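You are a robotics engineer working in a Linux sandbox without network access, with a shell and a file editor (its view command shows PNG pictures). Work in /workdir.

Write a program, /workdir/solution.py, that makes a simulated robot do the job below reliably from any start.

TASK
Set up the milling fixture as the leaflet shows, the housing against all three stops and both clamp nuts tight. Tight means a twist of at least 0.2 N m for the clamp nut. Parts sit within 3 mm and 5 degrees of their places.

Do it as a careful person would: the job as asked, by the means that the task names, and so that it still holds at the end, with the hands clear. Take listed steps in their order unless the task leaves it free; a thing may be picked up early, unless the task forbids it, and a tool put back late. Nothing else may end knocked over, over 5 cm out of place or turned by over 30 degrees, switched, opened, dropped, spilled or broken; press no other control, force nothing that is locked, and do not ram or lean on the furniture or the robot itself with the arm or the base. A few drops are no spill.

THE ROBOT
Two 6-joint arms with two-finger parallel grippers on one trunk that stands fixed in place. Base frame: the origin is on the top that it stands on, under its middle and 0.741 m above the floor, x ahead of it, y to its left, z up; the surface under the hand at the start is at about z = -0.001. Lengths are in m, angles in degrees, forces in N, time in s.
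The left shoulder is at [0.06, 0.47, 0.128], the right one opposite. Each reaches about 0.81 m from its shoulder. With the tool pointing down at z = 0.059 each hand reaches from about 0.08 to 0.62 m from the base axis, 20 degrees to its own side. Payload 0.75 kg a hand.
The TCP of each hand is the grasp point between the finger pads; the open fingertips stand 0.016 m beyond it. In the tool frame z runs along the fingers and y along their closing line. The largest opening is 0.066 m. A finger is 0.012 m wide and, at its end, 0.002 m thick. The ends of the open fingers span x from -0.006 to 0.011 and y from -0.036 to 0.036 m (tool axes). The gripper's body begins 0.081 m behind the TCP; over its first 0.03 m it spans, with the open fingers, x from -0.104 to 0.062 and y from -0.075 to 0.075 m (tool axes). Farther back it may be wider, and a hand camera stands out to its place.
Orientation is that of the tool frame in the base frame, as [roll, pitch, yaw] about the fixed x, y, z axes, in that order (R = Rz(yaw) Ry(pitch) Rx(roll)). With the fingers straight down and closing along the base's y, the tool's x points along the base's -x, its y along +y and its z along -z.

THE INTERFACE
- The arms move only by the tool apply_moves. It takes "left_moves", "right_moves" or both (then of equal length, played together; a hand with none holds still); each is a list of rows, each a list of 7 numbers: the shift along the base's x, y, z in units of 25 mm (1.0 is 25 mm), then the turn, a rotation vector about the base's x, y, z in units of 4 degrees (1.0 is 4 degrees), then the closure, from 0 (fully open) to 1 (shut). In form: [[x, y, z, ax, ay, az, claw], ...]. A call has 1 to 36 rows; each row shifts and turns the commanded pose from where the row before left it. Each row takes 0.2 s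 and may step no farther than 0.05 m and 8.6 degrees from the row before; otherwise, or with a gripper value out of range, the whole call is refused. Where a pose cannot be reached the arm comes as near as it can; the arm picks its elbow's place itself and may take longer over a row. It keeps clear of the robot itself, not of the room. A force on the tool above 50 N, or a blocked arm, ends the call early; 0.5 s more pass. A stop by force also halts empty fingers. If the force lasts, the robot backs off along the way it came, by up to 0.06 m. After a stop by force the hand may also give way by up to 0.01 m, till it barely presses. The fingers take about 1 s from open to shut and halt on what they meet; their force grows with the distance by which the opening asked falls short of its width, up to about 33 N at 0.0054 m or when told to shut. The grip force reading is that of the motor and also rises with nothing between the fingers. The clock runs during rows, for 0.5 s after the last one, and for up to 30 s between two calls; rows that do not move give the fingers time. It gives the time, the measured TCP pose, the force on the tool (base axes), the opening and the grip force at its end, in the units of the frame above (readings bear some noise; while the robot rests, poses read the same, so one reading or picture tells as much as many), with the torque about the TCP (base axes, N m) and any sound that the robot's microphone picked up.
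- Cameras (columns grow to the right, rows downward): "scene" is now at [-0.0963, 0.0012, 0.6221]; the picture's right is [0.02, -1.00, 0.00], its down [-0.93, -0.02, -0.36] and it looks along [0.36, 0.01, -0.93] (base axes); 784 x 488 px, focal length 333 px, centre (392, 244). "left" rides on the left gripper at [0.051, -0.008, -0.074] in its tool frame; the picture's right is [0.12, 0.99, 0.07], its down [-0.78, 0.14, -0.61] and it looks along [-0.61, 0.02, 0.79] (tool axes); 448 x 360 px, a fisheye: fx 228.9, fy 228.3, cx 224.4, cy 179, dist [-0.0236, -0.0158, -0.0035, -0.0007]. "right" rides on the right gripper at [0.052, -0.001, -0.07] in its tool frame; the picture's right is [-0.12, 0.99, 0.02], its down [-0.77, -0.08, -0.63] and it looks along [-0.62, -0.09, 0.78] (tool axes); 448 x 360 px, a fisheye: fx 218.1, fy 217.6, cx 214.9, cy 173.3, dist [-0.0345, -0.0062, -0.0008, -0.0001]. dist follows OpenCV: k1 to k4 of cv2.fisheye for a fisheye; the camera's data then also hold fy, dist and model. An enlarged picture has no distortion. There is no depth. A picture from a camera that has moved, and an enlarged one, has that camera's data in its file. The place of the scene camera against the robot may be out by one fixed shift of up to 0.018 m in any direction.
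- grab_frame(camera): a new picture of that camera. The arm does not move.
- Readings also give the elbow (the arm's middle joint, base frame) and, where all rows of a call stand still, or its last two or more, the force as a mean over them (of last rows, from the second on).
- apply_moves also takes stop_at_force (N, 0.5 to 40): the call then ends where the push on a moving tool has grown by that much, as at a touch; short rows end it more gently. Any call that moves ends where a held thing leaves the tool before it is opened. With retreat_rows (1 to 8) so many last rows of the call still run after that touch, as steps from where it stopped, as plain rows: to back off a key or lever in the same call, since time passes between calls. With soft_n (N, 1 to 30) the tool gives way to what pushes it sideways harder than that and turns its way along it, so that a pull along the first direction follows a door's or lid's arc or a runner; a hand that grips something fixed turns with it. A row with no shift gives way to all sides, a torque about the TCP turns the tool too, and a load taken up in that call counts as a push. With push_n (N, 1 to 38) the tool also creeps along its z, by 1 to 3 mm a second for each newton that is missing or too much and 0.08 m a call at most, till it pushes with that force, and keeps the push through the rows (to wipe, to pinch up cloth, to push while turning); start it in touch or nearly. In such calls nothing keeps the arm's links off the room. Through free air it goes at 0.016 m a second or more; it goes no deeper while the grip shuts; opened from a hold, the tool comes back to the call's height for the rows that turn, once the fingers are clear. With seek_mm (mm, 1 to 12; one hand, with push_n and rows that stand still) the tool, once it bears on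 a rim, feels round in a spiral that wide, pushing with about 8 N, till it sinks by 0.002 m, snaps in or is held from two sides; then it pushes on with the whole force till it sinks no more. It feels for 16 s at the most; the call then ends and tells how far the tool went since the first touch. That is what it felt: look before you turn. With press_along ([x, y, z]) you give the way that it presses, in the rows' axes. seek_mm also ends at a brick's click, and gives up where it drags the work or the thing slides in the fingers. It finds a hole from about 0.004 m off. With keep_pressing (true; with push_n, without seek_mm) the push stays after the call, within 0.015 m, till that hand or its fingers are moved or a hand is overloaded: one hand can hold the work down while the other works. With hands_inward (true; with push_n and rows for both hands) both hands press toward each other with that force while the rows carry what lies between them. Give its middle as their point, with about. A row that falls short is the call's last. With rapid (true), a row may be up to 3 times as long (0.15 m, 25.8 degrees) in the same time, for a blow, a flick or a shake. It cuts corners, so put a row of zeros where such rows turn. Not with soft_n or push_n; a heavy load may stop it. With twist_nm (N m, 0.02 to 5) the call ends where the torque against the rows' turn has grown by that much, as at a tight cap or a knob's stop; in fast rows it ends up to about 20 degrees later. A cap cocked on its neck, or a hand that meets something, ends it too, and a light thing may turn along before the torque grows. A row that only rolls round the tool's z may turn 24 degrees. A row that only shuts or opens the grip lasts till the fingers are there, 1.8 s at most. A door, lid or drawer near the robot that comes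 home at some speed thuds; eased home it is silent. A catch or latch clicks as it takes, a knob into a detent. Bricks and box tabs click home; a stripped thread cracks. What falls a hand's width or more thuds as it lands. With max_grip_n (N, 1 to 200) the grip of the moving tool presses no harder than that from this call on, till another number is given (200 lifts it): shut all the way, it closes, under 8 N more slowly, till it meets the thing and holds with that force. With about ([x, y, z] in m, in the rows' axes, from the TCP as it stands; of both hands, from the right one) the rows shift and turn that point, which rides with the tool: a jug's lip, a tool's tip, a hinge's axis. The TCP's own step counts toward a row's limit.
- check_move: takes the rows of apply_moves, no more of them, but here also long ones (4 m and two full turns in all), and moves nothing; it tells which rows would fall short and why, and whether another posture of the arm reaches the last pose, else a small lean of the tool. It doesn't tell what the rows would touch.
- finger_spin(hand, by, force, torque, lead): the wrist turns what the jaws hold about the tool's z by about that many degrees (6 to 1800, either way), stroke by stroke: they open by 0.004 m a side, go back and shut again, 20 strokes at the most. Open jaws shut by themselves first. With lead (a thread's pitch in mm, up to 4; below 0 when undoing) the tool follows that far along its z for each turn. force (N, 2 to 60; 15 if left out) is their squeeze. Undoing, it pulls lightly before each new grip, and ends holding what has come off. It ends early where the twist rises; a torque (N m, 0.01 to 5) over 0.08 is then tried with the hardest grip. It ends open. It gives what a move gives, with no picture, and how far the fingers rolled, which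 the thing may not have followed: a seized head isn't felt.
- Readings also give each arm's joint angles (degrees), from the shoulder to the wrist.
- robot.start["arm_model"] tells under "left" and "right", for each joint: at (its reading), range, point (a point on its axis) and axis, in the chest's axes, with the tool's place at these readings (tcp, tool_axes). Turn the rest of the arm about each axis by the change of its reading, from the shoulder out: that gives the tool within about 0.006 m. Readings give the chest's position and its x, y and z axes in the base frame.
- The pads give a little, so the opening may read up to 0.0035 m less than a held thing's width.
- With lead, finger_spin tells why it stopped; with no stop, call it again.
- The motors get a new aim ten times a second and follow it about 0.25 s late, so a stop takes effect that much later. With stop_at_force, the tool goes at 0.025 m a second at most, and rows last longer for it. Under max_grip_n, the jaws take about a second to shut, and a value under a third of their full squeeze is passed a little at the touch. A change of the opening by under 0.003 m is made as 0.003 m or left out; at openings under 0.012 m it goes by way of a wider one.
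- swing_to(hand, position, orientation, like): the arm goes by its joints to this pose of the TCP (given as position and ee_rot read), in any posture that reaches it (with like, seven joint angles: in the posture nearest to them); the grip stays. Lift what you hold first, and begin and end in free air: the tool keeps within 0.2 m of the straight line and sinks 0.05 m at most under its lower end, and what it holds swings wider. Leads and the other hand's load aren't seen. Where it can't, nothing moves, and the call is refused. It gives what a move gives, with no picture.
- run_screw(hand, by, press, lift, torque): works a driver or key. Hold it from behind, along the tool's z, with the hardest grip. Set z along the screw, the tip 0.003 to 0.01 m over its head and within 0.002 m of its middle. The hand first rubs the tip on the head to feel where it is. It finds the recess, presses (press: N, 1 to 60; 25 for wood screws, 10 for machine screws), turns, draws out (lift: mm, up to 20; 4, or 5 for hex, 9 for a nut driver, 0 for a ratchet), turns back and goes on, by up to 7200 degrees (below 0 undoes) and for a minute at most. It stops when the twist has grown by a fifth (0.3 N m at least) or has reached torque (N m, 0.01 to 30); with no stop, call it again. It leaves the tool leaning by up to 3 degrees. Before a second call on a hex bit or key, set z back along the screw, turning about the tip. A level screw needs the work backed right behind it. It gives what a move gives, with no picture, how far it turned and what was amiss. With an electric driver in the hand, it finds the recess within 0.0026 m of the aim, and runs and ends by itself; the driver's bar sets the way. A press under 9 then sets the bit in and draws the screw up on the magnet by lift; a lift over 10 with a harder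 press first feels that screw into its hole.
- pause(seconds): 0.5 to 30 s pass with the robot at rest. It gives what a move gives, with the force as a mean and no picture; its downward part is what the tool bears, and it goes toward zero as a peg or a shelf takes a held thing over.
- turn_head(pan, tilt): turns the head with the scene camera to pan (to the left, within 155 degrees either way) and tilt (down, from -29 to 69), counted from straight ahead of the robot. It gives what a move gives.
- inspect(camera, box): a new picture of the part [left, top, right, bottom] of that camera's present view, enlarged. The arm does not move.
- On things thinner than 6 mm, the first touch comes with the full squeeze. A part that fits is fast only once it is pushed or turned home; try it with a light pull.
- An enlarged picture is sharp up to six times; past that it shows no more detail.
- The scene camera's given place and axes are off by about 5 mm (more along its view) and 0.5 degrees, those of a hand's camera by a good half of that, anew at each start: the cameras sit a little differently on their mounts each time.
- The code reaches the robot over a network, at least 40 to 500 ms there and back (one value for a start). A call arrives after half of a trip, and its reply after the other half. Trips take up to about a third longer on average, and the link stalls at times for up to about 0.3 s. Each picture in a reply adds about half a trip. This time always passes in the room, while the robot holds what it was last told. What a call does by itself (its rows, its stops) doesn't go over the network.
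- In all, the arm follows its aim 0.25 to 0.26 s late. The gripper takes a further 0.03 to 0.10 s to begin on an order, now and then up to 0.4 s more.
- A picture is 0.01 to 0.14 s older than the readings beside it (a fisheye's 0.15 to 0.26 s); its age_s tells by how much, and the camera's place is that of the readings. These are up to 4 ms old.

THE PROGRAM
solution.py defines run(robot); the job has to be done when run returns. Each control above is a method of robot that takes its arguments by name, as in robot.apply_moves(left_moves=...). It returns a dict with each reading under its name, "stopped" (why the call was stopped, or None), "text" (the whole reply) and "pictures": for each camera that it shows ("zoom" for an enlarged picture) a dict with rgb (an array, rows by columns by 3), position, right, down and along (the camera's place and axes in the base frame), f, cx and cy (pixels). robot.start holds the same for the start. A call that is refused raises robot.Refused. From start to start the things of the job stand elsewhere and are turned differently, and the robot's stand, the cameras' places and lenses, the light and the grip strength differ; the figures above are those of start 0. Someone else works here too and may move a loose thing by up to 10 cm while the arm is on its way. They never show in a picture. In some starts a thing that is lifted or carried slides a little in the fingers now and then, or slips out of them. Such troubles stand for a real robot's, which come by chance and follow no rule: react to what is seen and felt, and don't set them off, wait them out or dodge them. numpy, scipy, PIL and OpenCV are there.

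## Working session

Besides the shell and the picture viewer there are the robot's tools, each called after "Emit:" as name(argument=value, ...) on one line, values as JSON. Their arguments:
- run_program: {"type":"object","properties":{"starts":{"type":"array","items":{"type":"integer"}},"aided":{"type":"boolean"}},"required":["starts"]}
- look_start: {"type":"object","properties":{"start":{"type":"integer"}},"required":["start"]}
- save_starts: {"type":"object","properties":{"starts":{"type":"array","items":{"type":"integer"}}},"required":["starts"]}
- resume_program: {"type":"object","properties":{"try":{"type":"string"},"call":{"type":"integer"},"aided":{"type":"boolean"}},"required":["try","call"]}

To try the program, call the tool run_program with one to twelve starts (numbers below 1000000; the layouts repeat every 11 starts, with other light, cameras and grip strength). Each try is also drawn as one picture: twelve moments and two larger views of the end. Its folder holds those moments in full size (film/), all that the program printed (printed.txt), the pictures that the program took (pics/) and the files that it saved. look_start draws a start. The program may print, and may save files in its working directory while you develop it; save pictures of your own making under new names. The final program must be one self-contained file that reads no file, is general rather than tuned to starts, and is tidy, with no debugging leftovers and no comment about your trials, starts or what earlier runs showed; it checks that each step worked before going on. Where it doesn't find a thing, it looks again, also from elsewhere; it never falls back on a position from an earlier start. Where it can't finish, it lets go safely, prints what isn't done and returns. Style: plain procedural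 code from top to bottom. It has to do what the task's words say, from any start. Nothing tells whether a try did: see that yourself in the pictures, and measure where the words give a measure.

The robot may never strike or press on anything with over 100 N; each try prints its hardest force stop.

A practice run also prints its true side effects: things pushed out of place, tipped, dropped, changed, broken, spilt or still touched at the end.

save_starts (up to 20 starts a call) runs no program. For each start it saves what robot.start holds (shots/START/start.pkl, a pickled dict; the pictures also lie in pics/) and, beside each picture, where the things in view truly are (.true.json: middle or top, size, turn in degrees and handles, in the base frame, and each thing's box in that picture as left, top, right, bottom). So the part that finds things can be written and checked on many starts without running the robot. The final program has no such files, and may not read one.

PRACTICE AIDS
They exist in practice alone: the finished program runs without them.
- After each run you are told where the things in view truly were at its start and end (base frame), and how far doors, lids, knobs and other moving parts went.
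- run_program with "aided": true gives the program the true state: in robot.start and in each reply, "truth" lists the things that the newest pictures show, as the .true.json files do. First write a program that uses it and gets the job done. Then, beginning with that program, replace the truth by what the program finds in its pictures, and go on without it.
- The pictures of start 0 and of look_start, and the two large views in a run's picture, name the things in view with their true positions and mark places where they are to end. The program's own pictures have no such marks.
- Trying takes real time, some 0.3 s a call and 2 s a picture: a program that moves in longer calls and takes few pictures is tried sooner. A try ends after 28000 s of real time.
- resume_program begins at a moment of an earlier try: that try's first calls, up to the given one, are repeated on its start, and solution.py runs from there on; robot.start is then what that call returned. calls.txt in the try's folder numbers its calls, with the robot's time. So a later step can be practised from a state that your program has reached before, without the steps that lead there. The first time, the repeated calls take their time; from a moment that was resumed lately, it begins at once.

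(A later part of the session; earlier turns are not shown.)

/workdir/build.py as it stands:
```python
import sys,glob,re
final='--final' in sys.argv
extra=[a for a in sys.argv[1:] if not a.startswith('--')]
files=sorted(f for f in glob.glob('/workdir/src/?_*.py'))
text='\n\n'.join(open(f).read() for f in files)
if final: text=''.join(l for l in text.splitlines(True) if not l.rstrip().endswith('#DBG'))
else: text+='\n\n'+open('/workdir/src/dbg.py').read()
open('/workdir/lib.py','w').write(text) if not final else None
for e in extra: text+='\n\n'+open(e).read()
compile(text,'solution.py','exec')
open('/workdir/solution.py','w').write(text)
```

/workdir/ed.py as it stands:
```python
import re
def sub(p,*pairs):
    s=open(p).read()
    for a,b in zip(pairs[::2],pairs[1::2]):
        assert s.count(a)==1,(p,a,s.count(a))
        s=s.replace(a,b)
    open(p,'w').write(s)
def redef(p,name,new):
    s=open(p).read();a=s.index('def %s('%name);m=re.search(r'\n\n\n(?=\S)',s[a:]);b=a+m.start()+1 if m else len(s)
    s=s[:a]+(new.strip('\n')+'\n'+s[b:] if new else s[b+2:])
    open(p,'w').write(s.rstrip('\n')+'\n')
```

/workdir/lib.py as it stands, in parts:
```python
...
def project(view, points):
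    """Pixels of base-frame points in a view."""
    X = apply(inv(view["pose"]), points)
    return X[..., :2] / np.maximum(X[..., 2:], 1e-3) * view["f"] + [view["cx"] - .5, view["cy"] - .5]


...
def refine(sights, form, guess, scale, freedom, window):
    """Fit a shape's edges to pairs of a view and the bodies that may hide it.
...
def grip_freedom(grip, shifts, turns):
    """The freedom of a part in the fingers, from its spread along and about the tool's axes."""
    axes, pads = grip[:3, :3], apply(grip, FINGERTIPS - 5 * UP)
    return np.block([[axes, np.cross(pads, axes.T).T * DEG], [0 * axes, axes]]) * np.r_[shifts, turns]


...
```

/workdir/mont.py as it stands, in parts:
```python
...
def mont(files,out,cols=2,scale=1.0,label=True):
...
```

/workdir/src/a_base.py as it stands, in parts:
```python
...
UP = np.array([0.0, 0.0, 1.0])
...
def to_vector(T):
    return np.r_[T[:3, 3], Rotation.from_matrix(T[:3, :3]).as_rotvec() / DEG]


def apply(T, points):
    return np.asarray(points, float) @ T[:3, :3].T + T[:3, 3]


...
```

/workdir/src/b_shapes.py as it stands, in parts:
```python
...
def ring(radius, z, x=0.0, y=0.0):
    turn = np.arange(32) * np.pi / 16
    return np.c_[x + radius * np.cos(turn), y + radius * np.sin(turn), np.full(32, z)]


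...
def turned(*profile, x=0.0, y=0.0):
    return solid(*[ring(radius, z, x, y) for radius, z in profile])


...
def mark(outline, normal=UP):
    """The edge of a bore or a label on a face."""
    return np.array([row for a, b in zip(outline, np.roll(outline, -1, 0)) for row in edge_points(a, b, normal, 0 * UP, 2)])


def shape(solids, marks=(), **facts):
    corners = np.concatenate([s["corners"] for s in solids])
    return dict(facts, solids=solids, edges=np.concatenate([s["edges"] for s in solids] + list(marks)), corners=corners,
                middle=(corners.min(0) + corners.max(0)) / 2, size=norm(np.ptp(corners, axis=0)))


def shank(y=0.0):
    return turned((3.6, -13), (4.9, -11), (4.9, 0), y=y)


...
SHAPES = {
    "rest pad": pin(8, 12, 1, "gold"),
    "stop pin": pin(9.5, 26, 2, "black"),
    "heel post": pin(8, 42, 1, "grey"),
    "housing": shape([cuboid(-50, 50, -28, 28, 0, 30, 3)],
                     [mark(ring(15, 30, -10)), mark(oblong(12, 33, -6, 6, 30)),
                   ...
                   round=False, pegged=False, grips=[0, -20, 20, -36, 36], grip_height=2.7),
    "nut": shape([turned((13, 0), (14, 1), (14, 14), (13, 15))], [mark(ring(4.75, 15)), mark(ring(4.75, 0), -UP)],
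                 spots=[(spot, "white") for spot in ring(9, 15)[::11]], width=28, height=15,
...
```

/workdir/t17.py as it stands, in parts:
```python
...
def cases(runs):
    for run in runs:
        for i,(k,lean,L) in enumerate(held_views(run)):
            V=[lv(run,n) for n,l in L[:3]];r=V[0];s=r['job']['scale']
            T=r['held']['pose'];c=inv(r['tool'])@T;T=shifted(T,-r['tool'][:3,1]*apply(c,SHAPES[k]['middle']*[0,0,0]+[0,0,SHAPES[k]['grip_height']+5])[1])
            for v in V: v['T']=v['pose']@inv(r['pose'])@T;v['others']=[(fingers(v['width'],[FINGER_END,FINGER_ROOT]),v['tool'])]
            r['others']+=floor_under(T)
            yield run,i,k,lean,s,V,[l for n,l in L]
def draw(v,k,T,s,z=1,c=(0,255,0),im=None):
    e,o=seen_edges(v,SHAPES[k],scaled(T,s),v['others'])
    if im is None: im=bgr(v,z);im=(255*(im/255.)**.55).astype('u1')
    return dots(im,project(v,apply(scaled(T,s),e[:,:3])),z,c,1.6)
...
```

```bash
cd /workdir && cat src/k_handle.py src/z_main.py src/dbg.py dev.py t14.py t16.py t17.py t18.py
```

```text
# ---------------------------------------------------------------- taking and seating a part

def holding(job, arm, kind):
    return -5 < arm["width"] - SHAPES[kind]["width"] * job["scale"] < 2


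def back_off(arm, height):
    move(arm, [shifted(tool_pose(arm), UP * 14)], 5, touching=True)
    return move(arm, [shifted(tool_pose(arm), UP * (height - 14))], 15, rest=2)


def pick_up(job, thing, carry):
    """Look at a part from above, grip it and lift it clear. Tells whether the hand then holds it."""
    arm, kind = carry["arm"], thing["kind"]
    form = SHAPES[kind]
    thing["pose"] = carry["from"]
    grasp = thing["pose"] @ carry["grip"]
    depth = apply(thing["pose"], form["corners"] * job["scale"])[:, 2].max() - apply(grasp, FINGERTIPS)[2]
    arm["claw"] = 1 - opening(job, kind, 14) / WIDEST
    if not (travel(job, arm, shifted(grasp, UP * (depth + 30))) and look_at(job, arm, thing, 12)):
        return False
    grasp = thing["pose"] @ carry["grip"]
    job["failed"].append(grasp)
    if not (move(arm, [shifted(grasp, UP * (depth + 8))], 10, rest=2) and look_at(job, arm, thing, 4)):
        return False
    grasp = thing["pose"] @ carry["grip"]
    if (settle(arm, shifted(grasp, UP * (depth + 6)), (1.2, 4))
            and move(arm, [shifted(grasp, UP * 2.5)], 5, stop_at_force=18) and settle(arm, grasp, (.8, .9))):
        set_opening(arm, 0)
        log("gripped", arm["width"] - form["width"] * job["scale"], to_vector(inv(grasp) @ tool_pose(arm)), arm["force"])  #DBG
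    if arm["claw"] < 1 or not holding(job, arm, kind):
        set_opening(arm, opening(job, kind, 14))
        back_off(arm, depth + 25)
        return False
    job["failed"].pop()
    slip = to_vector(inv(grasp) @ tool_pose(arm))
    arm["held"], arm["grip"], thing["seat"] = thing, carry["grip"] @ from_vector(slip * [1, 0, 1, 0, 1, 0]), None
    look_at_held(job, arm)
    back_off(arm, 30)
    return holding(job, arm, kind)


def lead_in(job, kind, seat):
    """How high over its seat a part meets the hole or the stud that guides it."""
    if seat[2] < 0 or kind == "housing":
        return 0
    return job["scale"] * (SHANK_LENGTH if SHAPES[kind]["pegged"] else STUD_TOP - seat[2])


def held_height(arm, goal):
    return (tool_pose(arm) @ inv(arm["grip"]) - goal)[2, 3]


def feel_down(arm, goal, height):
    """Lower the held part till it touches or has sunk to a height over its goal."""
    aim = dipped(arm, tool_pose(arm), 4)
    for _ in range(8):
        aim = dipped(arm, aim, 3)
        moved = move(arm, [aim], 4, touching=True)
        trace("feel", (tool_pose(arm) @ inv(arm["grip"]) - goal)[:3, 3], (tool_pose(arm) - aim)[2, 3], arm["force"])  #DBG
        if not moved or held_height(arm, goal) < height or (tool_pose(arm) - aim)[2, 3] + arm["force"][2] / 2 > 7:
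            return


def push_home(arm, goal):
    """Press a part that has entered straight down to its seat."""
    for beyond in (1.5, 4, 7):
        aim = shifted(tool_pose(arm), -UP * (held_height(arm, goal) + beyond))
        aim[:2, 3] = (aim + goal @ arm["grip"])[:2, 3] / 2
        move(arm, [aim], 4, touching=True, stop_at_force=22)
        trace("home", (tool_pose(arm) @ inv(arm["grip"]) - goal)[:3, 3], arm["force"])  #DBG
        if held_height(arm, goal) < .8:
            return


def bring_down(job, carry):
    """Take the held part over its seat and lower it there, still in the fingers. Tells whether it went in."""
    arm, seat = carry["arm"], carry["seat"]
    kind = arm["held"]["kind"]
    entry = lead_in(job, kind, seat)
    spin = inv(seat_pose(job, seat)) @ carry["to"] @ pose((2.5, -2.5, 0) if kind == "housing" else (0, 0, 0))
    goal = seat_pose(job, seat) @ spin
    if not travel(job, arm, shifted(goal @ arm["grip"], UP * (entry + 30))):
        return False
    for attempt in range(7):
        if not (holding(job, arm, kind) and look_at_held(job, arm) and (seat[2] < 0 or look_at_seat(job, arm, seat))):
            return False
        goal = seat_pose(job, seat) @ spin
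        if attempt == 0:
            move(arm, [shifted(goal @ arm["grip"], UP * (22 if kind == "housing" else entry + 10))], 8, rest=2)
            continue
        aside = rot_z(144 * attempt)[:, 0] * (attempt > 1)
        over = dipped(arm, shifted(goal @ arm["grip"], UP * (entry - .5) + aside), -5)
        end = apply(inv(arm["grip"]), -UP * entry * SHAPES[kind]["pegged"])
        if kind == "housing":
            settle(arm, shifted(goal @ arm["grip"], UP * 19), (1, 3), end)
            move(arm, [shifted(over, UP * 2)], 5, stop_at_force=18)
        settle(arm, over, (.45 if entry else 1, 2.2), end, sunk=7)
        feel_down(arm, goal, entry - 3 if entry and kind != "nut" else -4)
        if kind == "nut" and entry:
            if held_height(arm, goal) < entry - 1.5:
                return True
        else:
            if entry and held_height(arm, goal) < entry - 2:
                push_home(arm, goal)
            if held_height(arm, goal) < max(3, entry / 2):
                return True
        log("MISSED", attempt, held_height(arm, goal))  #DBG
        move(arm, [shifted(tool_pose(arm), UP * (entry + 8 - held_height(arm, goal)))], 5, rest=2)
    return False


def press_to_stops(job, arm):
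    """Slide the held housing along its pads to the back stops, then to the side stop."""
    start = tool_pose(arm)
    for step in ((0, 7, -2), (-8, 6, -2), (-8, 9, -2)):
        move(arm, [shifted(start, job["plate"][:3, :3] @ step)], 2, rest=1, touching=True)
        trace("press", to_vector(inv(job["plate"]) @ tool_pose(arm) @ inv(arm["grip"])), arm["force"])  #DBG


def let_go(job, arm, pressing=False):
    """Open the hand, take the strain off it and draw it up."""
    thing = arm["held"]
    T = tool_pose(arm) @ inv(arm["grip"])
    depth = apply(T, SHAPES[thing["kind"]]["corners"] * job["scale"])[:, 2].max() - apply(tool_pose(arm), FINGERTIPS)[2]
    here = tool_pose(arm)
    if not pressing:
        move(arm, [here], touching=True)
    set_opening(arm, opening(job, thing["kind"], 11))
    if pressing:
        move(arm, [shifted(here, UP * 2)], touching=True)
    trace("let go", (tool_pose(arm) @ inv(arm["grip"]) - T)[:3, 3])  #DBG
    arm["held"], thing["pose"] = None, pose(T[:3, 3], rot_z(heading(T[:, 0])))
    back_off(arm, depth + 12)
# ---------------------------------------------------------------- the job

def get_ready(robot):
    """Find the plate, measure the robot against it and find the parts. Gives the job's state, or None."""
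    arms = [make_arm(robot, side) for side in ("left", "right")]
    for arm in arms:
        move(arm, [shifted(tool_pose(arm), UP * 20), parking_pose(arm)], rest=2)
        look_at_fingers(arm)
    robot.turn_head(pan=0, tilt=66)
    lens = robot.grab_frame(camera="scene")["pictures"]["scene"]
    job = {"robot": robot, "arms": arms, "lens": lens, "camera": given_camera(lens), "things": [], "racks": [], "failed": []}
    DBG["job"] = job  #DBG
    view = scene_view(job, box_corners((20, -290, 14), (380, 290, 14)))
    seen = sight_plate(view, pose((200, 0, 14), rot_z(-90)), 1, (290, 180), 180)
    job["first plate"], job["sight"] = view["pose"] @ inv(seen[0]), (seen[0], sight_weight(seen[1]))
    adjust(job)
    job["grey"] = plate_grey(job, dict(view, pose=job["camera"]))
    arms[1]["wall"] = find_wall(job)
    find_leaflet(job)
    for arm in arms:
        for i, sight in enumerate(CALIBRATION_VIEWS):
            look_at_plate(job, arm, *sight)
            if i in (0, len(CALIBRATION_VIEWS) - 1):
                adjust(job)
        park(job, arm)
    job["things"] = []
    find_leaflet(job)
    survey(job, table_views(job))
    note_racks(job)
    return job


def fit_part(job, kind, seat):
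    for attempt in range(4):
        loose = [thing for thing in job["things"] if thing["kind"] == kind and not thing["done"]]
        left = [s for k, s in STEPS if k == kind and not any(thing["seat"] == s for thing in job["things"])]
        rank = sorted(left).index(seat)
        thing = sorted(loose, key=lambda thing: -thing["pose"][1, 3])[min(rank, len(loose) - 1)]
        carry = plan_carry(job, thing, seat)
        if not carry:
            return False
        arm = carry["arm"]
        make_way(job, arm)
        if not pick_up(job, thing, carry):
            if arm["held"]:
                return False
            continue
        if not bring_down(job, carry):
            return False
        if kind == "nut" and carry["seat"] == seat:
            checkpoint(job)
            r = job["robot"].finger_spin(hand=arm["side"], by=1800, force=15, torque=.3, lead=PITCH * job["scale"])
            log(r["text"])
            r = job["robot"].finger_spin(hand=arm["side"], by=1800, force=15, torque=.3, lead=PITCH * job["scale"])
            log(r["text"])
            return False
        if kind == "housing" and carry["seat"] == seat:
            press_to_stops(job, arm)
        let_go(job, arm, kind == "housing")
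        thing["pose"][2, 3] = seat_pose(job, carry["seat"])[2, 3]
        if not look_at(job, arm, thing, 4):
            return False
        log("placed", kind, (inv(seat_pose(job, carry["seat"])) @ thing["pose"])[:3, 3])
        thing["seat"], thing["done"] = carry["seat"] if carry["seat"][2] >= 0 else None, carry["seat"] == seat
        if thing["done"]:
            return True
    return False


def run(robot):
    robot = Spy(robot)  #DBG
    job = restore(robot) or get_ready(robot)
    for kind, seat in STEPS:
        if any(thing["seat"] == seat for thing in job["things"]):
            continue
        checkpoint(job)  #DBG
        if not fit_part(job, kind, seat):
            print("not done:", kind)
            break
    log("END real", time.time() - DBG["t0"])  #DBG
import pickle, time, os
np.set_printoptions(precision=2, suppress=True, linewidth=220)
DBG = {"n": 0, "t": 0.0, "t0": time.time(), "truth": None, "job": None}
def _fmt(a): return " ".join("%.2f" % x if isinstance(x, (float, np.floating)) else str(x) for x in a)
def log(*a):
    with open("log.txt", "a") as f: f.write("[%d %.0fs] %s\n" % (DBG["n"], DBG["t"], _fmt(a)))
def trace(*a): log("   .", *a)
def keep_view(view, arm):
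    view["id"] = DBG["n"]
    os.makedirs("views", exist_ok=True)
    d = {k: v for k, v in view.items() if k not in ("rgb", "tone")}
    d["png"] = cv2.imencode(".png", view["rgb"])[1]
    if arm: d.update(joints=arm["joints"], side=arm["side"], mount=arm["mount"], errors=arm["errors"], held=arm.get("held"))
    job = DBG["job"]
    if job: d["job"] = {k: v for k, v in job.items() if k not in ("robot", "arms", "lens", "sights")}
    pickle.dump(d, open("views/%03d.pkl" % DBG["n"], "wb"))
class Spy:
    def __init__(s, r): s.r = r; s.start = r.start; s.Refused = r.Refused; DBG["truth"] = r.start.get("truth")
    def __getattr__(s, k):
        def f(**kw):
            out = getattr(s.r, k)(**kw)
            DBG["n"] += 1; DBG["t"] = out.get("t", DBG["t"])
            if out.get("truth"): DBG["truth"] = out["truth"]
            if k != "inspect":
                with open("calls.pkl", "ab") as fh: pickle.dump((DBG["n"], k, kw, {a: b for a, b in out.items() if a != "pictures"}), fh)
            return out
        return f
def truth(name): return [t for t in DBG["truth"] or [] if t["name"] == name]
def checkpoint(job):
    d = {k: v for k, v in job.items() if k != "robot"}
    d["arms"] = [{k: v for k, v in a.items() if k != "robot"} for a in job["arms"]]
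    pickle.dump(d, open("ck%d.pkl" % DBG["n"], "wb")); log("checkpoint", DBG["n"])
def restore(robot):
    if "arm_model" in robot.start and robot.start.get("t", 0) == 0: return None
    run, n = open("/workdir/resume.txt").read().split()
    job = pickle.load(open("/workdir/runs/%s/ck%s.pkl" % (run, n), "rb"))
    job["robot"] = robot; DBG["n"] = int(n); DBG["job"] = job
    for a in job["arms"]: a["robot"] = robot
    return job
TRUE_NAMES = {"housing": "bearing housing", "strap": "strap clamp", "nut": "clamp nut"}
def versus(job, kind, T):
    p = apply(T, SHAPES[kind]["middle"] * job["scale"]); c = truth(TRUE_NAMES.get(kind, kind))
    if not c: return ""
    t = min(c, key=lambda t: norm(np.array(t["centre"]) * 1000 - p))
    return "TRUE%s tilt %s/%.1f" % ((np.array(t["centre"]) * 1000 - p).round(1), t["tilt"], angle_between(T[:3, 2], UP))
import json,cv2,numpy as np,pickle,glob,os
from scipy.spatial.transform import Rotation as Ro
from mont import mont
np.set_printoptions(precision=2,suppress=True,linewidth=200)
def load(path):
    p=json.load(open(path[:-4]+'.json'))
    for k in ('position','right','down','along','dist'):
        if k in p: p[k]=np.array(p[k])
    p['rgb']=cv2.imread(path)[:,:,::-1].copy()
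    return p
def lastrun(start=None):
    r=sorted(glob.glob('/workdir/runs/*_start%s'%('*' if start is None else start)),key=lambda s:int(os.path.basename(s).split('_')[0]))
    return r[-1]
def lv(run,n=None):
    d=pickle.load(open(run if n is None else '%s/views/%03d.pkl'%(run,n),'rb'))
    d['rgb']=cv2.imdecode(d.pop('png'),1); d['tone']=np.log(d['rgb'].astype('f4')+20)
    return d
def views(run): return [lv(f) for f in sorted(glob.glob(run+'/views/*.pkl'),key=lambda f:int(os.path.basename(f)[:-4]))]
def calls(run):
    out=[]
    with open(run+'/calls.pkl','rb') as f:
        while True:
            try: out.append(pickle.load(f))
            except EOFError: return out
def bgr(v,k=1):
    im=cv2.resize(v['rgb'][:,:,::-1],None,fx=k,fy=k,interpolation=cv2.INTER_CUBIC if k>=1 else cv2.INTER_AREA).copy()
    cv2.putText(im,str(v.get('id','')),(3,14),0,0.5,(0,255,255),1); return im
def dots(im,uv,k=1,c=(0,255,0),r=1):
    for u,v in np.reshape(uv,(-1,2)):
        if abs(u)<5000 and abs(v)<5000: cv2.circle(im,(int(round(((u+.5)*k-.5)*16)),int(round(((v+.5)*k-.5)*16))),int(r*12),c,-1,cv2.LINE_AA,4)
    return im
def grid(v,o,eu,ev,ur,vr,size=500,step=5):
    import lib
    k=size/max(ur[1]-ur[0],vr[1]-vr[0])
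    u,w=np.meshgrid(ur[0]+np.arange(int((ur[1]-ur[0])*k))/k,vr[1]-np.arange(int((vr[1]-vr[0])*k))/k)
    P=np.array(o)+u[...,None]*np.array(eu)+w[...,None]*np.array(ev)
    im=lib.sample(v['rgb'],lib.project(v,P))[:,:,::-1]; im=(255*(im/255.)**.7).astype('u1');g=im.copy()
    for a in range(int(np.ceil(ur[0]/step))*step,int(ur[1]),step):
        x=int(round((a-ur[0])*k));cv2.line(g,(x,0),(x,9999),(0,255,0),1)
        if a%(2*step)==0: cv2.putText(im,str(a),(x+1,12),0,.38,(0,0,255),1)
    for a in range(int(np.ceil(vr[0]/step))*step,int(vr[1]),step):
        y=int(round((vr[1]-a)*k));cv2.line(g,(0,y),(9999,y),(0,255,0),1)
        if a%(2*step)==0: cv2.putText(im,str(a),(1,y-1),0,.38,(0,0,255),1)
    return cv2.addWeighted(im,.8,g,.2,0)
from dev import *
from lib import *
import sys
def replay(run):
    st=int(run.split('start')[1])
    class R: start=pickle.load(open('shots/%s/start.pkl'%st,'rb'))
    A={h:make_arm(R,h) for h in('left','right')}
    for n,k,kw,r in calls(run):
        if k!='apply_moves': continue
        h='left' if 'left_moves' in kw else 'right';a=A[h];C=a['command'];c0=inverse(a,C);q0=a['joints'];cs=[]
        for row in kw[h+'_moves']:
            C=pose(C[:3,3]+np.array(row[:3])*25,from_vector([0,0,0,*(np.array(row[3:6])*4)])[:3,:3]@C[:3,:3]);cs.append(inverse(a,C))
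        a['command']=C;take_reading(a,r)
        yield n,h,a,c0,np.array(cs),q0,a['joints'],r
        if r['stopped'] or 'out of reach' in r['text']: a['command']=read_pose(r,h)
if __name__=='__main__':
    run=sys.argv[1];R=[tuple(map(int,a.split('-'))) for a in sys.argv[2:]]
    for n,h,a,c0,cs,q0,q,r in replay(run):
        if any(lo<=n<=hi for lo,hi in R): print(n,len(cs),'dc',cs[-1]-c0,'dq',q-q0,'lead',cs[-1]-q+sag(q),a['force'])
from dev import *
from lib import *
import re
def held_views(run):
    out=[];kind=None
    for l in open(run+'/log.txt'):
        m=re.search(r'\] plan ([a-z ]+) \[.* lean (\S+)',l)
        if m: kind=m.group(1);lean=float(m.group(2));out.append((kind,lean,[]))
        m=re.match(r'\[(\d+) .*\] held',l)
        if m: out[-1][2].append((int(m.group(1)),l))
    return [o for o in out if o[2]]
if __name__=='__main__':
    ims=[]
    for st,idx in((5,4),(0,4),(0,5),(0,12),(1,0),(1,1),(3,7),(3,8)):
        run='runs/017_start%d'%st;k,lean,L=held_views(run)[idx]
        for n,l in L[:3]: ims.append(bgr(lv(run,n),.58));print(st,l[:170].strip())
    mont(ims,'v/a.png',6)
from t16 import *
import sys
def cases(runs):
    for run in runs:
        for i,(k,lean,L) in enumerate(held_views(run)):
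            V=[lv(run,n) for n,l in L[:3]];r=V[0];s=r['job']['scale']
            T=r['held']['pose'];c=inv(r['tool'])@T;T=shifted(T,-r['tool'][:3,1]*apply(c,SHAPES[k]['middle']*[0,0,0]+[0,0,SHAPES[k]['grip_height']+5])[1])
            for v in V: v['T']=v['pose']@inv(r['pose'])@T;v['others']=[(fingers(v['width'],[FINGER_END,FINGER_ROOT]),v['tool'])]
            r['others']+=floor_under(T)
            yield run,i,k,lean,s,V,[l for n,l in L]
def draw(v,k,T,s,z=1,c=(0,255,0),im=None):
    e,o=seen_edges(v,SHAPES[k],scaled(T,s),v['others'])
    if im is None: im=bgr(v,z);im=(255*(im/255.)**.55).astype('u1')
    return dots(im,project(v,apply(scaled(T,s),e[:,:3])),z,c,1.6)
if __name__=='__main__':
    ims=[]
    for run,i,k,lean,s,V,L in cases(['runs/017_start%d'%i for i in(1,4)]):
        if i in (0,3,8,12):
            v=V[1];T,sc=refine([(v,v['others'])],SHAPES[k],v['T'],s,grip_freedom(inv(v['T'])@v['tool'],(.5,.4,.01),(.01,.01,0)),1.2)
            ims.append(draw(v,k,T,s,1.4)[70:560,130:500])
    mont(ims,'v/a.png',4)
from t17 import *
def looks(run):
    for l in open(run+'/log.txt'):
        m=re.match(r'\[(\d+) .*\] look ([a-z ]+) (\d\S+)',l)
        if m: yield int(m.group(1)),m.group(2),float(m.group(3))
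if __name__=='__main__':
  ims=[]
  for st in range(5):
    run='runs/017_start%d'%st
    for n,k,sc in list(looks(run)):
        if k=='nut' and len(ims)<8: ims.append(bgr(lv(run,n),.8))
  for st in (0,3):
    ims.append(cv2.resize(cv2.imread(sorted(glob.glob('runs/017_start%d/film/*'%st))[-1])[130:270,330:470],(358,358),interpolation=cv2.INTER_CUBIC))
  mont(ims,'v/a.png',5)
```

```bash
cd /workdir && python3 t18.py && cat t19.py && tail -n 32 runs/017_start0/log.txt | cut -c1-330
```

```text
from t18 import *
import lib
K=sys.argv[1];runs=['runs/017_start%d'%i for i in range(6)]
D=[]
for run,i,k,lean,s,V,L in cases(runs):
    if k==K:
        for v in (V[:2] if run[-1] in '245' else V[:1]): D.append((v,v['T'],s))
for run in runs:
    seen=set()
    for n,k,sc in looks(run):
        if k==K and sc>.45:
            v=lv(run,n);s=v['job']['scale'];T=min((t['pose'] for t in v['job']['things'] if t['kind']==K),key=lambda T:norm(project(v,T[:3,3])-224))
            v['others']=[(fingers(v['width'],[FINGER_END,FINGER_ROOT]),v['tool'])]+floor_under(T)
            D.append((v,T,s))
D=[(v,refine([(v,v['others'])],SHAPES[K],T,s,on_a_top(T,2,0),2)[0],s) for v,T,s in D];print(len(D))
# evidence map over (r,z): mean edge strength of ring points, by sector
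R={'nut':(3,15.5,-.5,16.5),'rest pad':(2.5,9,-14,13.5),'stop pin':(5,10.5,-1,27.5),'heel post':(5,9,38,43.5)}[K]
r=np.arange(R[0],R[1],.1);ims=[]
for z,name in eval(sys.argv[2]):
    acc={}
    for v,T,s in D:
        eye=apply(inv(T),v['pose'][:3,3]);a0=heading(eye)
        for sec,angs in(('near',(-30,-15,0,15,30)),('side',(-100,-90,-80,80,90,100)),('far',(150,165,180,195,210))):
            for a in angs:
                d=rot_z(a0+a);P=d[:,0]*r[:,None]+UP*z
                px,nm=edge_pixels(v,np.c_[P,0*P+d[:,1]],scaled(T,s))
                st,_=edge_strength(*(sample(g,px[None]) for g in gradients(v,1.0)),nm[None,:,:1],nm[None,:,1:]);st=st[0]/(st[0]+.2)
                acc.setdefault(sec,[]).append(st*(_[0]>.2))
    for sec,A in acc.items():
        m=np.mean(A,0);pk=[i for i in range(1,len(r)-1) if m[i]==m[max(0,i-3):i+4].max() and m[i]>.15]
        print(name,z,sec,' '.join('%.1f(%.2f)'%(r[i],m[i]) for i in pk))
right_joint angles: [72.4, 26.4, 0.0, 82.3, -5.9, 83.9, 154.9]
right_elbow: [0.1161, -0.2922, 0.3701]
chest position: [0.0001, -0.0002, 0.128]
chest axes: [[1.0, 0.0, 0.0], [0.0, 1.0, 0.0], [0.0, 0.0, 1.0]]
head pan, tilt: [0.0, 66.0]
fingers rolled: 540.0
strokes: 6
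[600 946s] t: 946.2
left_position: [0.2716, 0.3991, 0.2688]
left_ee_rot: [178.2, 1.0, 174.2]
left_ft_force: [2.1, -0.7, 1.4]
left_mean force: [2.0, -1.42, 1.46]
left_torque: [-0.03, -0.04, 0.04]
left_grip_width: 0.0381
left_finger_force: 0.1
left_joint angles: [20.3, -25.5, 0.0, 107.1, -2.0, 97.9, 14.2]
left_elbow: [-0.0108, 0.4961, 0.4241]
right_position: [0.2137, -0.0723, 0.0647]
right_ee_rot: [179.0, 12.6, 95.5]
right_ft_force: [1.4, 3.6, 0.2]
right_mean force: [1.24, 4.28, 0.01]
right_torque: [-0.04, 0.02, -0.01]
right_grip_width: 0.0656
right_finger_force: 0.2
right_joint angles: [71.7, 26.2, 0.0, 85.6, -6.0, 79.5, 157.7]
right_elbow: [0.1181, -0.2938, 0.3708]
chest position: [0.0001, -0.0002, 0.128]
chest axes: [[1.0, 0.0, 0.0], [0.0, 1.0, 0.0], [0.0, 0.0, 1.0]]
head pan, tilt: [0.0, 66.0]
fingers rolled: 360.0
strokes: 3
[600 946s] END real 1048.80
```

View /workdir/v/a.png

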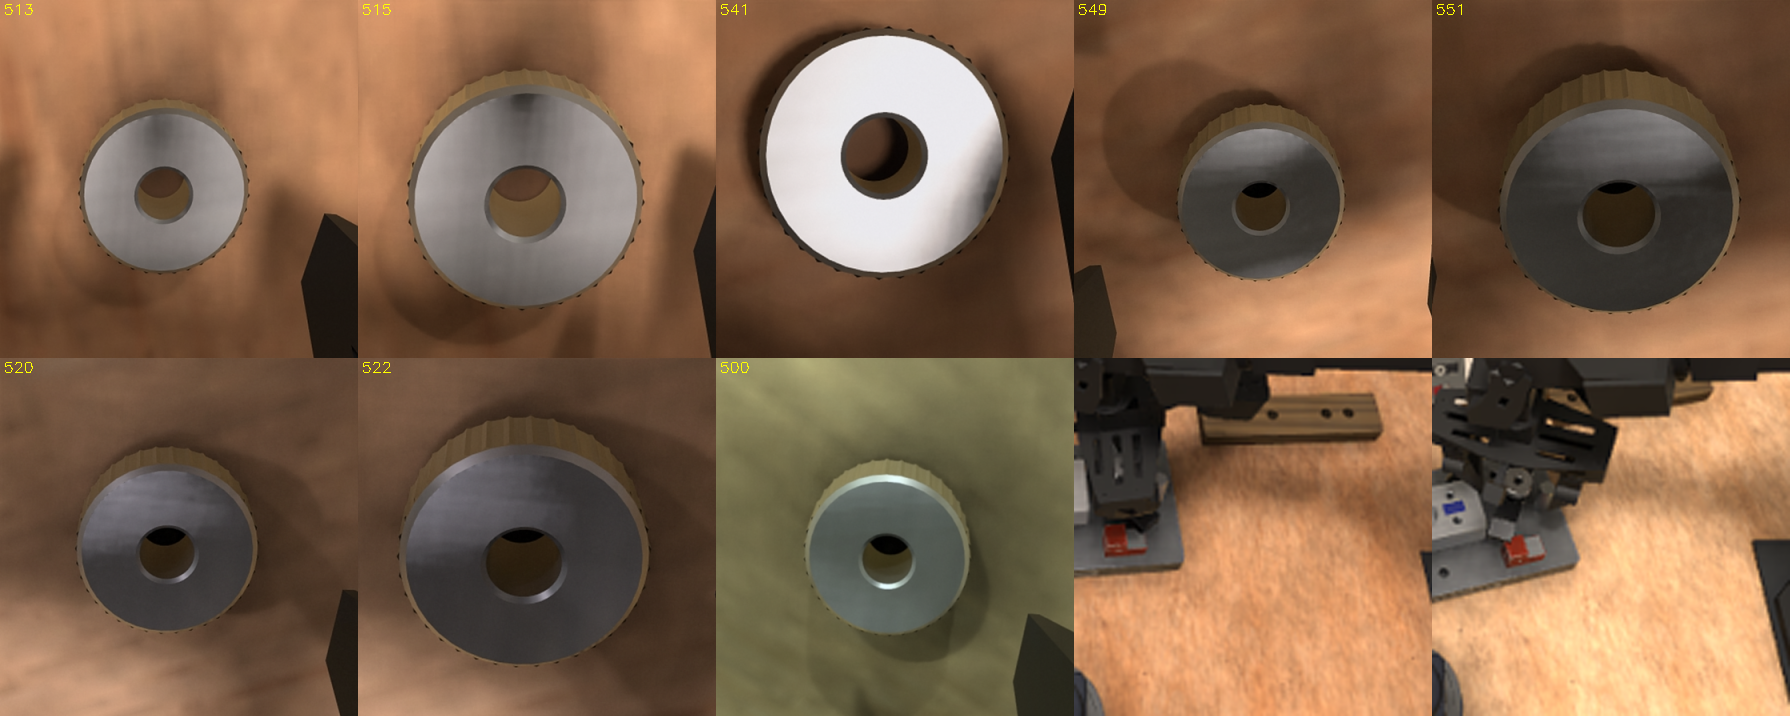

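```bash
cd /workdir && cat > e.py <<'E'
from ed import *
redef('src/b_shapes.py','pin','''
def pin(colour, *profile):
    radius, height = np.max(profile, axis=0)
    return shape([turned(*profile), shank()], spots=[((0, 0, height - 2), colour)], width=2 * radius, height=height,
                 round=True, pegged=True, grips=[0], grip_height=max(2.7, height - 18))
''')
sub('src/b_shapes.py','pin(8, 12, 1, "gold")','pin("gold", (8, 0), (8, 11.3), (7.4, 12))',
 'pin(9.5, 26, 2, "black")','pin("black", (9.5, 0), (9.5, 21), (9.2, 22.6), (8.5, 24.4), (7.5, 26))',
 'pin(8, 42, 1, "grey")','pin("grey", (8, 0), (8, 41), (7, 42))',
 'turned((3.6, -13), (4.9, -11), (4.9, 0), y=y)','turned((3.4, -13), (4.7, -10.5), (4.7, 0), y=y)',
 'shape([turned((13, 0), (14, 1), (14, 14), (13, 15))], [mark(ring(4.75, 15)), mark(ring(4.75, 0), -UP)],',
 'shape([turned((14, 5), (14, 14.2), (13.2, 15)), turned((8, 0), (8, 5))], [mark(ring(4.75, 15))],')
E
python3 e.py && python3 build.py && cat > t20.py <<'E'
from t17 import *
runs=['runs/017_start%d'%i for i in range(6)]
for run,i,k,lean,s,V,L in cases(runs):
    form=SHAPES[k];r=V[0];tw=0 if form['round'] else 1
    T0,s0=refine([(r,r['others'])],form,r['T'],s,grip_freedom(inv(r['T'])@r['tool'],(.6,.5,.1),(.3,.3,tw)),1.2)
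    out='%s %2d %-13s lean %2d ref %.2f %s'%(run[-1],i,k,lean,s0,to_vector(inv(r['tool'])@T0@inv(r['T'])@r['tool'])[[0,1,2]])
    for v in V[1:]:
        T=v['pose']@inv(r['pose'])@T0;g=inv(T)@v['tool']
        res=[]
        for sh,tu in (((.08,.15,.05),(.2,.3,tw*.3)),((.15,.15,.05),(.2,4,tw*.3))):
            F=np.c_[grip_freedom(g,sh,tu),[0,0,2,0,0,0]]
            U,sc=refine([(v,v['others'])],form,T,s,F,2)
            d=to_vector(inv(T)@U);tip=v['tool'][:3,:3].T@(apply(U,-UP*13*form['pegged'])-apply(T,-UP*13*form['pegged']))
            res.append('%.2f z%5.1f p%5.1f'%(sc,d[2],(g[:3,:3].T@d[3:])[1]))
        out+=' | '+' ; '.join(res)
    print(out)
E
python3 t20.py
```

```text
0  0 rest pad      lean  0 ref 0.66 [-0.19 -0.05 -0.01] | 0.59 z  0.0 p -0.0 ; 0.63 z  0.0 p  3.0 | 0.56 z  0.0 p -0.0 ; 0.66 z  0.0 p  3.7
0  1 rest pad      lean  0 ref 0.68 [-0.28 -0.13 -0.01] | 0.64 z  0.1 p -0.0 ; 0.76 z  0.2 p  3.2 | 0.61 z  0.2 p -0.0 ; 0.72 z  0.3 p  3.5
0  2 rest pad      lean  0 ref 0.65 [-0.49 -0.04 -0.01] | 0.62 z  0.0 p  0.0 ; 0.66 z  0.1 p  3.7 | 0.59 z  0.1 p  0.0 ; 0.66 z  0.1 p  3.8
0  3 stop pin      lean  0 ref 0.67 [-0.33  0.1  -0.01] | 0.67 z  0.1 p -0.0 ; 0.67 z  0.1 p -0.2 | 0.64 z  0.1 p -0.0 ; 0.64 z  0.2 p -0.1
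0  4 stop pin      lean  0 ref 0.73 [-0.05  0.08 -0.01] | 0.71 z -2.3 p -0.0 ; 0.73 z -2.2 p -0.4 | 0.67 z -2.2 p -0.0 ; 0.69 z -2.2 p -0.4
0  5 stop pin      lean 12 ref 0.64 [0.23 0.15 0.  ] | 0.60 z -1.2 p -0.1 ; 0.63 z -1.7 p -1.3 | 0.70 z -0.9 p -0.1 ; 0.66 z -1.7 p -1.1
0  6 housing       lean  0 ref 0.70 [-0.07 -0.18  0.08] | 0.68 z -0.4 p -0.3 ; 0.71 z -0.4 p -0.8 | 0.68 z -0.4 p -0.4 ; 0.72 z -0.4 p -0.8
0  7 heel post     lean 24 ref 0.70 [-0.2  -0.15 -0.02] | 0.59 z -0.0 p  0.0 ; 0.68 z -0.0 p  1.2 | 0.51 z  0.0 p -0.0 ; 0.51 z  0.0 p -0.2
0  8 heel post     lean  0 ref 0.75 [ 0.08 -0.17  0.  ] | 0.68 z -0.0 p -0.0 ; 0.68 z -0.0 p -0.0 | 0.63 z -0.0 p  0.0 ; 0.64 z -0.2 p  0.8
0  9 setting block lean 12 ref 0.76 [-0.14 -0.12 -0.02] | 0.80 z  0.1 p  0.0 ; 0.80 z  0.1 p  0.0 | 0.79 z  0.0 p  0.0 ; 0.79 z  0.1 p  0.0
0 10 strap         lean 12 ref 0.67 [-0.15 -0.18  0.01] | 0.65 z -0.2 p -0.1 ; 0.68 z -0.3 p -0.4 | 0.63 z -0.1 p -0.1 ; 0.64 z -0.3 p -0.4
0 11 strap         lean  0 ref 0.71 [-0.03 -0.15  0.01] | 0.75 z  0.0 p -0.0 ; 0.75 z -0.0 p -0.2 | 0.74 z  0.0 p -0.0 ; 0.74 z -0.0 p -0.2
0 12 nut           lean 12 ref 0.67 [-0.44  0.13 -0.02] | 0.72 z  0.6 p -0.0 ; 0.72 z  0.7 p -0.8 | 0.70 z  0.2 p -0.0 ; 0.70 z  0.3 p -0.2
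0 13 nut           lean  0 ref 0.59 [-0.06  0.04 -0.01] | 0.60 z -0.1 p -0.0 ; 0.60 z -0.0 p -0.7 | 0.57 z -0.1 p -0.0 ; 0.58 z -0.0 p -0.9
1  0 rest pad      lean  0 ref 0.69 [-0.01 -0.1  -0.01] | 0.61 z -0.0 p -0.0 ; 0.63 z  0.0 p  3.1 | 0.59 z -0.0 p -0.0 ; 0.67 z  0.0 p  3.2
1  1 rest pad      lean  0 ref 0.71 [ 0.1  -0.05 -0.  ] | 0.62 z  0.0 p -0.0 ; 0.74 z  0.2 p  3.2 | 0.65 z  0.1 p -0.0 ; 0.74 z  0.2 p  3.3
1  2 rest pad      lean  0 ref 0.72 [-0.07 -0.08 -0.  ] | 0.62 z  0.1 p -0.0 ; 0.68 z -0.0 p -2.3 | 0.61 z -0.0 p -0.0 ; 0.67 z -0.1 p  3.2
1  3 stop pin      lean  0 ref 0.62 [-0.41  0.19 -0.01] | 0.64 z  0.0 p -0.0 ; 0.65 z  0.1 p -0.2 | 0.62 z  0.0 p  0.0 ; 0.62 z  0.0 p -0.0
1  4 stop pin      lean  0 ref 0.61 [-0.69  0.17 -0.01] | 0.64 z  0.1 p -0.0 ; 0.63 z  0.1 p -0.3 | 0.61 z  0.0 p -0.0 ; 0.61 z  0.1 p -0.2
1  5 stop pin      lean 12 ref 0.56 [-0.41  0.11 -0.  ] | 0.61 z -0.1 p -0.0 ; 0.61 z -0.1 p -0.1 | 0.62 z -0.0 p -0.0 ; 0.63 z  0.1 p -0.7
1  6 housing       lean  0 ref 0.66 [-0.36 -0.2  -0.06] | 0.60 z  0.1 p -0.1 ; 0.58 z -0.1 p -0.5 | 0.58 z  0.2 p -0.1 ; 0.55 z -0.1 p -0.6
1  7 heel post     lean 24 ref 0.59 [-0.32 -0.18 -0.02] | 0.51 z  0.2 p  0.0 ; 0.61 z  0.2 p  1.2 | 0.45 z  0.1 p -0.0 ; 0.45 z  0.1 p -0.1
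1  8 heel post     lean  0 ref 0.69 [-0.47 -0.19 -0.01] | 0.71 z  0.1 p  0.0 ; 0.71 z  0.1 p  0.0 | 0.60 z  0.0 p  0.0 ; 0.59 z -0.2 p  1.0
1  9 setting block lean 12 ref 0.65 [-0.14  0.05 -0.02] | 0.56 z  0.0 p -0.0 ; 0.57 z  0.0 p -0.2 | 0.60 z -0.0 p -0.0 ; 0.60 z -0.0 p  0.2
1 10 strap         lean 24 ref 0.65 [-0.33 -0.08  0.01] | 0.62 z -0.0 p -0.0 ; 0.62 z  0.0 p -0.1 | 0.62 z -0.0 p  0.0 ; 0.62 z -0.0 p -0.0
1 11 strap         lean  0 ref 0.65 [-0.04 -0.15 -0.  ] | 0.66 z -0.0 p -0.0 ; 0.66 z  0.0 p -0.3 | 0.64 z -0.0 p -0.0 ; 0.63 z  0.0 p -0.3
1 12 nut           lean  0 ref 0.67 [-0.22 -0.04 -0.01] | 0.64 z  0.2 p  0.0 ; 0.64 z  0.2 p  0.0 | 0.65 z  0.2 p -0.1 ; 0.66 z  0.3 p -0.7
2  0 rest pad      lean  0 ref 0.68 [0.81 0.03 0.01] | 0.62 z -0.5 p -0.0 ; 0.68 z -0.5 p -2.0 | 0.62 z -0.5 p -0.0 ; 0.67 z -0.5 p  2.8
2  1 rest pad      lean  0 ref 0.71 [ 0.08  0.   -0.  ] | 0.60 z -0.1 p -0.0 ; 0.67 z  0.0 p -2.2 | 0.60 z -0.2 p -0.0 ; 0.67 z -0.2 p  3.1
2  2 rest pad      lean  0 ref 0.70 [ 0.14 -0.   -0.  ] | 0.61 z  0.1 p -0.0 ; 0.64 z  0.0 p  2.4 | 0.60 z -0.0 p -0.0 ; 0.65 z -0.1 p  3.1
2  3 stop pin      lean  0 ref 0.61 [-1.    0.05 -0.01] | 0.63 z  0.1 p -0.1 ; 0.68 z  0.3 p -1.2 | 0.61 z  0.1 p -0.0 ; 0.63 z  0.3 p -0.8
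2  4 stop pin      lean  0 ref 0.67 [-0.15 -0.06 -0.  ] | 0.66 z -0.6 p  0.0 ; 0.67 z -0.6 p  0.5 | 0.61 z -0.6 p  0.0 ; 0.63 z -0.6 p  0.6
2  5 stop pin      lean 12 ref 0.63 [ 0.16 -0.02 -0.  ] | 0.64 z -0.1 p  0.0 ; 0.64 z -0.1 p  0.1 | 0.65 z  0.4 p -0.0 ; 0.66 z  0.5 p -0.1
2  6 housing       lean  0 ref 0.69 [ 0.36  0.02 -0.02] | 0.65 z  0.1 p -0.2 ; 0.67 z  0.0 p -0.7 | 0.62 z  0.2 p -0.2 ; 0.63 z  0.0 p -0.7
2  7 heel post     lean  0 ref 0.68 [-0.25 -0.02 -0.  ] | 0.52 z -0.1 p  0.0 ; 0.53 z -0.2 p  0.6 | 0.52 z -0.1 p  0.0 ; 0.56 z -0.2 p  0.8
2  8 heel post     lean  0 ref 0.73 [-0.35  0.01 -0.01] | 0.71 z  0.2 p  0.0 ; 0.70 z  0.2 p  0.2 | 0.64 z  0.1 p  0.1 ; 0.70 z -0.1 p  1.0
2  9 setting block lean 12 ref 0.72 [ 0.1   0.17 -0.02] | 0.79 z  0.2 p  0.0 ; 0.79 z  0.3 p  0.1 | 0.79 z  0.2 p  0.0 ; 0.79 z  0.3 p  0.1
2 10 strap         lean 12 ref 0.67 [-0.01  0.1  -0.01] | 0.70 z -0.2 p -0.1 ; 0.70 z -0.3 p -0.3 | 0.71 z -0.2 p -0.1 ; 0.71 z -0.3 p -0.3
2 11 strap         lean  0 ref 0.72 [ 0.17  0.02 -0.01] | 0.72 z  0.0 p -0.0 ; 0.72 z  0.0 p -0.1 | 0.70 z  0.0 p -0.0 ; 0.71 z  0.0 p -0.1
2 12 nut           lean  0 ref 0.63 [-0.25  0.06 -0.01] | 0.62 z -0.0 p -0.0 ; 0.62 z -0.0 p -0.4 | 0.65 z  0.0 p -0.1 ; 0.68 z  0.1 p -1.2
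3  0 rest pad      lean  0 ref 0.70 [ 0.05  0.07 -0.  ] | 0.61 z -0.3 p -0.0 ; 0.64 z -0.2 p  1.4 | 0.58 z -0.3 p -0.0 ; 0.64 z -0.1 p  3.1
3  1 rest pad      lean  0 ref 0.73 [0.17 0.07 0.  ] | 0.62 z -0.1 p -0.0 ; 0.73 z  0.1 p  3.2 | 0.63 z -0.1 p -0.0 ; 0.69 z  0.0 p  3.3
3  2 rest pad      lean  0 ref 0.75 [0.25 0.03 0.  ] | 0.54 z -0.1 p -0.0 ; 0.60 z -0.3 p  2.9 | 0.53 z -0.1 p -0.0 ; 0.62 z -0.4 p  2.9
3  3 stop pin      lean  0 ref 0.67 [0.32 0.01 0.01] | 0.65 z -0.2 p -0.0 ; 0.71 z  0.1 p -1.6 | 0.66 z -0.2 p -0.0 ; 0.67 z -0.2 p -0.4
3  4 stop pin      lean  0 ref 0.62 [-0.62  0.03 -0.01] | 0.64 z  0.1 p -0.0 ; 0.65 z  0.2 p -0.9 | 0.69 z -0.0 p -0.0 ; 0.70 z  0.2 p -1.4
3  5 stop pin      lean 12 ref 0.69 [0.07 0.05 0.  ] | 0.63 z -0.1 p -0.0 ; 0.67 z  0.1 p -1.4 | 0.68 z  0.7 p -0.0 ; 0.68 z  0.9 p -0.6
3  6 housing       lean  0 ref 0.74 [ 0.13  0.11 -0.04] | 0.72 z  0.0 p -0.2 ; 0.72 z  0.0 p -0.4 | 0.70 z  0.0 p -0.2 ; 0.69 z  0.1 p -0.5
3  7 heel post     lean 12 ref 0.72 [-0.05  0.1  -0.01] | 0.63 z -1.7 p  0.0 ; 0.72 z -1.8 p  1.3 | 0.60 z -1.8 p  0.0 ; 0.60 z -1.8 p  0.1
3  8 heel post     lean  0 ref 0.69 [-0.18  0.13 -0.  ] | 0.72 z -2.0 p -0.0 ; 0.72 z -2.0 p -0.0 | 0.71 z -2.1 p  0.0 ; 0.73 z -2.3 p  0.9
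3  9 setting block lean 12 ref 0.76 [-0.39  0.28 -0.02] | 0.80 z -0.0 p  0.0 ; 0.81 z  0.0 p  0.2 | 0.79 z  0.1 p  0.0 ; 0.79 z  0.1 p  0.2
3 10 strap         lean  0 ref 0.71 [-0.08  0.21  0.04] | 0.74 z -0.4 p -0.1 ; 0.74 z -0.6 p -0.5 | 0.74 z -0.4 p -0.1 ; 0.74 z -0.5 p -0.4
3 11 strap         lean  0 ref 0.70 [-0.19 -0.    0.02] | 0.67 z -0.1 p  0.1 ; 0.67 z  0.3 p  0.6 | 0.66 z -0.1 p  0.1 ; 0.67 z  0.2 p  0.6
3 12 nut           lean 12 ref 0.64 [ 0.13 -0.03 -0.  ] | 0.63 z  0.2 p  0.0 ; 0.64 z  0.2 p  0.9 | 0.57 z  0.2 p  0.0 ; 0.58 z  0.1 p  1.3
3 13 nut           lean  0 ref 0.66 [-0.21 -0.08 -0.01] | 0.54 z  0.1 p -0.0 ; 0.55 z  0.2 p -0.4 | 0.56 z -0.0 p -0.0 ; 0.57 z  0.1 p -1.1
4  0 rest pad      lean  0 ref 0.71 [ 0.09 -0.   -0.01] | 0.55 z -0.1 p -0.0 ; 0.63 z -0.2 p  2.6 | 0.57 z  0.0 p -0.0 ; 0.63 z -0.3 p  2.7
4  1 rest pad      lean  0 ref 0.66 [-0.09  0.09 -0.01] | 0.64 z -0.0 p -0.0 ; 0.68 z  0.1 p  2.7 | 0.64 z -0.1 p -0.0 ; 0.67 z -0.1 p  2.9
4  2 rest pad      lean  0 ref 0.69 [-0.22  0.18 -0.  ] | 0.56 z  0.2 p -0.0 ; 0.63 z  0.4 p  3.4 | 0.54 z -0.2 p -0.0 ; 0.58 z -0.2 p  2.6
4  3 stop pin      lean  0 ref 0.72 [-0.84 -0.3  -0.02] | 0.63 z  0.1 p -0.0 ; 0.63 z  0.1 p -0.4 | 0.60 z  0.1 p -0.0 ; 0.60 z  0.2 p -0.3
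4  4 stop pin      lean  0 ref 0.69 [-0.57 -0.27 -0.01] | 0.69 z  0.1 p -0.1 ; 0.70 z  0.1 p -0.5 | 0.70 z  0.0 p -0.0 ; 0.71 z  0.1 p -0.5
4  5 stop pin      lean 12 ref 0.66 [0.17 0.01 0.  ] | 0.65 z -0.3 p -0.0 ; 0.65 z -0.2 p -0.4 | 0.64 z -0.2 p -0.0 ; 0.64 z -0.0 p -0.9
4  6 housing       lean  0 ref 0.62 [-0.39 -0.25  0.  ] | 0.64 z  0.2 p -0.1 ; 0.66 z  0.2 p -0.9 | 0.66 z  0.3 p -0.2 ; 0.66 z  0.2 p -0.8
4  7 heel post     lean  0 ref 0.68 [0.16 0.04 0.  ] | 0.67 z -0.0 p -0.0 ; 0.67 z -0.1 p -0.2 | 0.62 z -0.1 p  0.0 ; 0.65 z -0.3 p  0.8
4  8 heel post     lean 12 ref 0.71 [-0.12  0.02 -0.01] | 0.57 z  0.0 p  0.0 ; 0.60 z -0.1 p  1.0 | 0.52 z  0.0 p  0.0 ; 0.57 z -0.1 p  1.1
4  9 setting block lean 12 ref 0.71 [-0.21 -0.08 -0.  ] | 0.66 z  0.0 p -0.1 ; 0.70 z  0.4 p -1.4 | 0.70 z -0.1 p  0.0 ; 0.70 z -0.1 p  0.0
4 10 strap         lean 12 ref 0.75 [-0.44 -0.18 -0.01] | 0.69 z  0.4 p -0.1 ; 0.71 z  0.3 p -0.5 | 0.71 z  0.4 p -0.1 ; 0.72 z  0.3 p -0.5
4 11 strap         lean  0 ref 0.70 [ 0.05 -0.16 -0.02] | 0.74 z  0.4 p -0.1 ; 0.74 z  0.4 p -0.3 | 0.74 z  0.4 p -0.1 ; 0.74 z  0.4 p -0.4
4 12 nut           lean  0 ref 0.68 [ 0.02 -0.01 -0.  ] | 0.61 z -0.1 p  0.0 ; 0.61 z -0.1 p  0.0 | 0.62 z  0.0 p -0.0 ; 0.63 z  0.0 p -0.6
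5  0 rest pad      lean  0 ref 0.73 [ 0.19 -0.04  0.  ] | 0.58 z -0.3 p  0.0 ; 0.62 z -0.4 p  2.4 | 0.54 z -0.3 p  0.0 ; 0.63 z -0.3 p  2.9
5  1 rest pad      lean  0 ref 0.71 [ 0.21  0.05 -0.  ] | 0.59 z -0.2 p -0.0 ; 0.68 z -0.1 p  2.7 | 0.58 z -0.1 p -0.0 ; 0.65 z -0.0 p  3.2
5  2 rest pad      lean 12 ref 0.64 [0.04 0.04 0.  ] | 0.53 z -0.1 p  0.0 ; 0.60 z  0.1 p  2.2 | 0.49 z -0.0 p -0.0 ; 0.59 z  0.2 p  3.1
5  3 stop pin      lean  0 ref 0.61 [-0.14  0.04 -0.  ] | 0.68 z -0.0 p -0.0 ; 0.71 z  0.2 p -1.2 | 0.67 z -0.1 p  0.0 ; 0.67 z -0.0 p  0.0
5  4 stop pin      lean  0 ref 0.61 [-0.2  -0.15 -0.  ] | 0.61 z -0.0 p -0.0 ; 0.61 z  0.0 p -0.2 | 0.57 z -0.0 p -0.0 ; 0.57 z  0.0 p -0.3
```

```bash
cd /workdir && cat > t21.py <<'E'
from t17 import *
ims=[]
for run,i,k,lean,s,V,L in cases(['runs/017_start%d'%i for i in(0,4)]):
    if i in (1,7,8):
        form=SHAPES[k];r=V[0]
        T0,s0=refine([(r,r['others'])],form,r['T'],s,grip_freedom(inv(r['T'])@r['tool'],(.6,.5,.1),(.3,.3,0)),1.2)
        v=V[2];T=v['pose']@inv(r['pose'])@T0
        c=(project(v,apply(T,[0,0,0 if i==1 else 8]))*2.2).astype(int)
        cut=lambda im:np.pad(im,((300,300),(300,300),(0,0)))[c[1]+300-230:c[1]+300+270,c[0]+300-150:c[0]+300+150]
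        ims.append(cut(draw(v,k,T,s,2.2)));ims.append(cut((255*(bgr(v,2.2)/255.)**.55).astype('u1')))
mont(ims[::2]+ims[1::2],'v/a.png',6)
E
python3 t21.py
```

```text
(no output)
```

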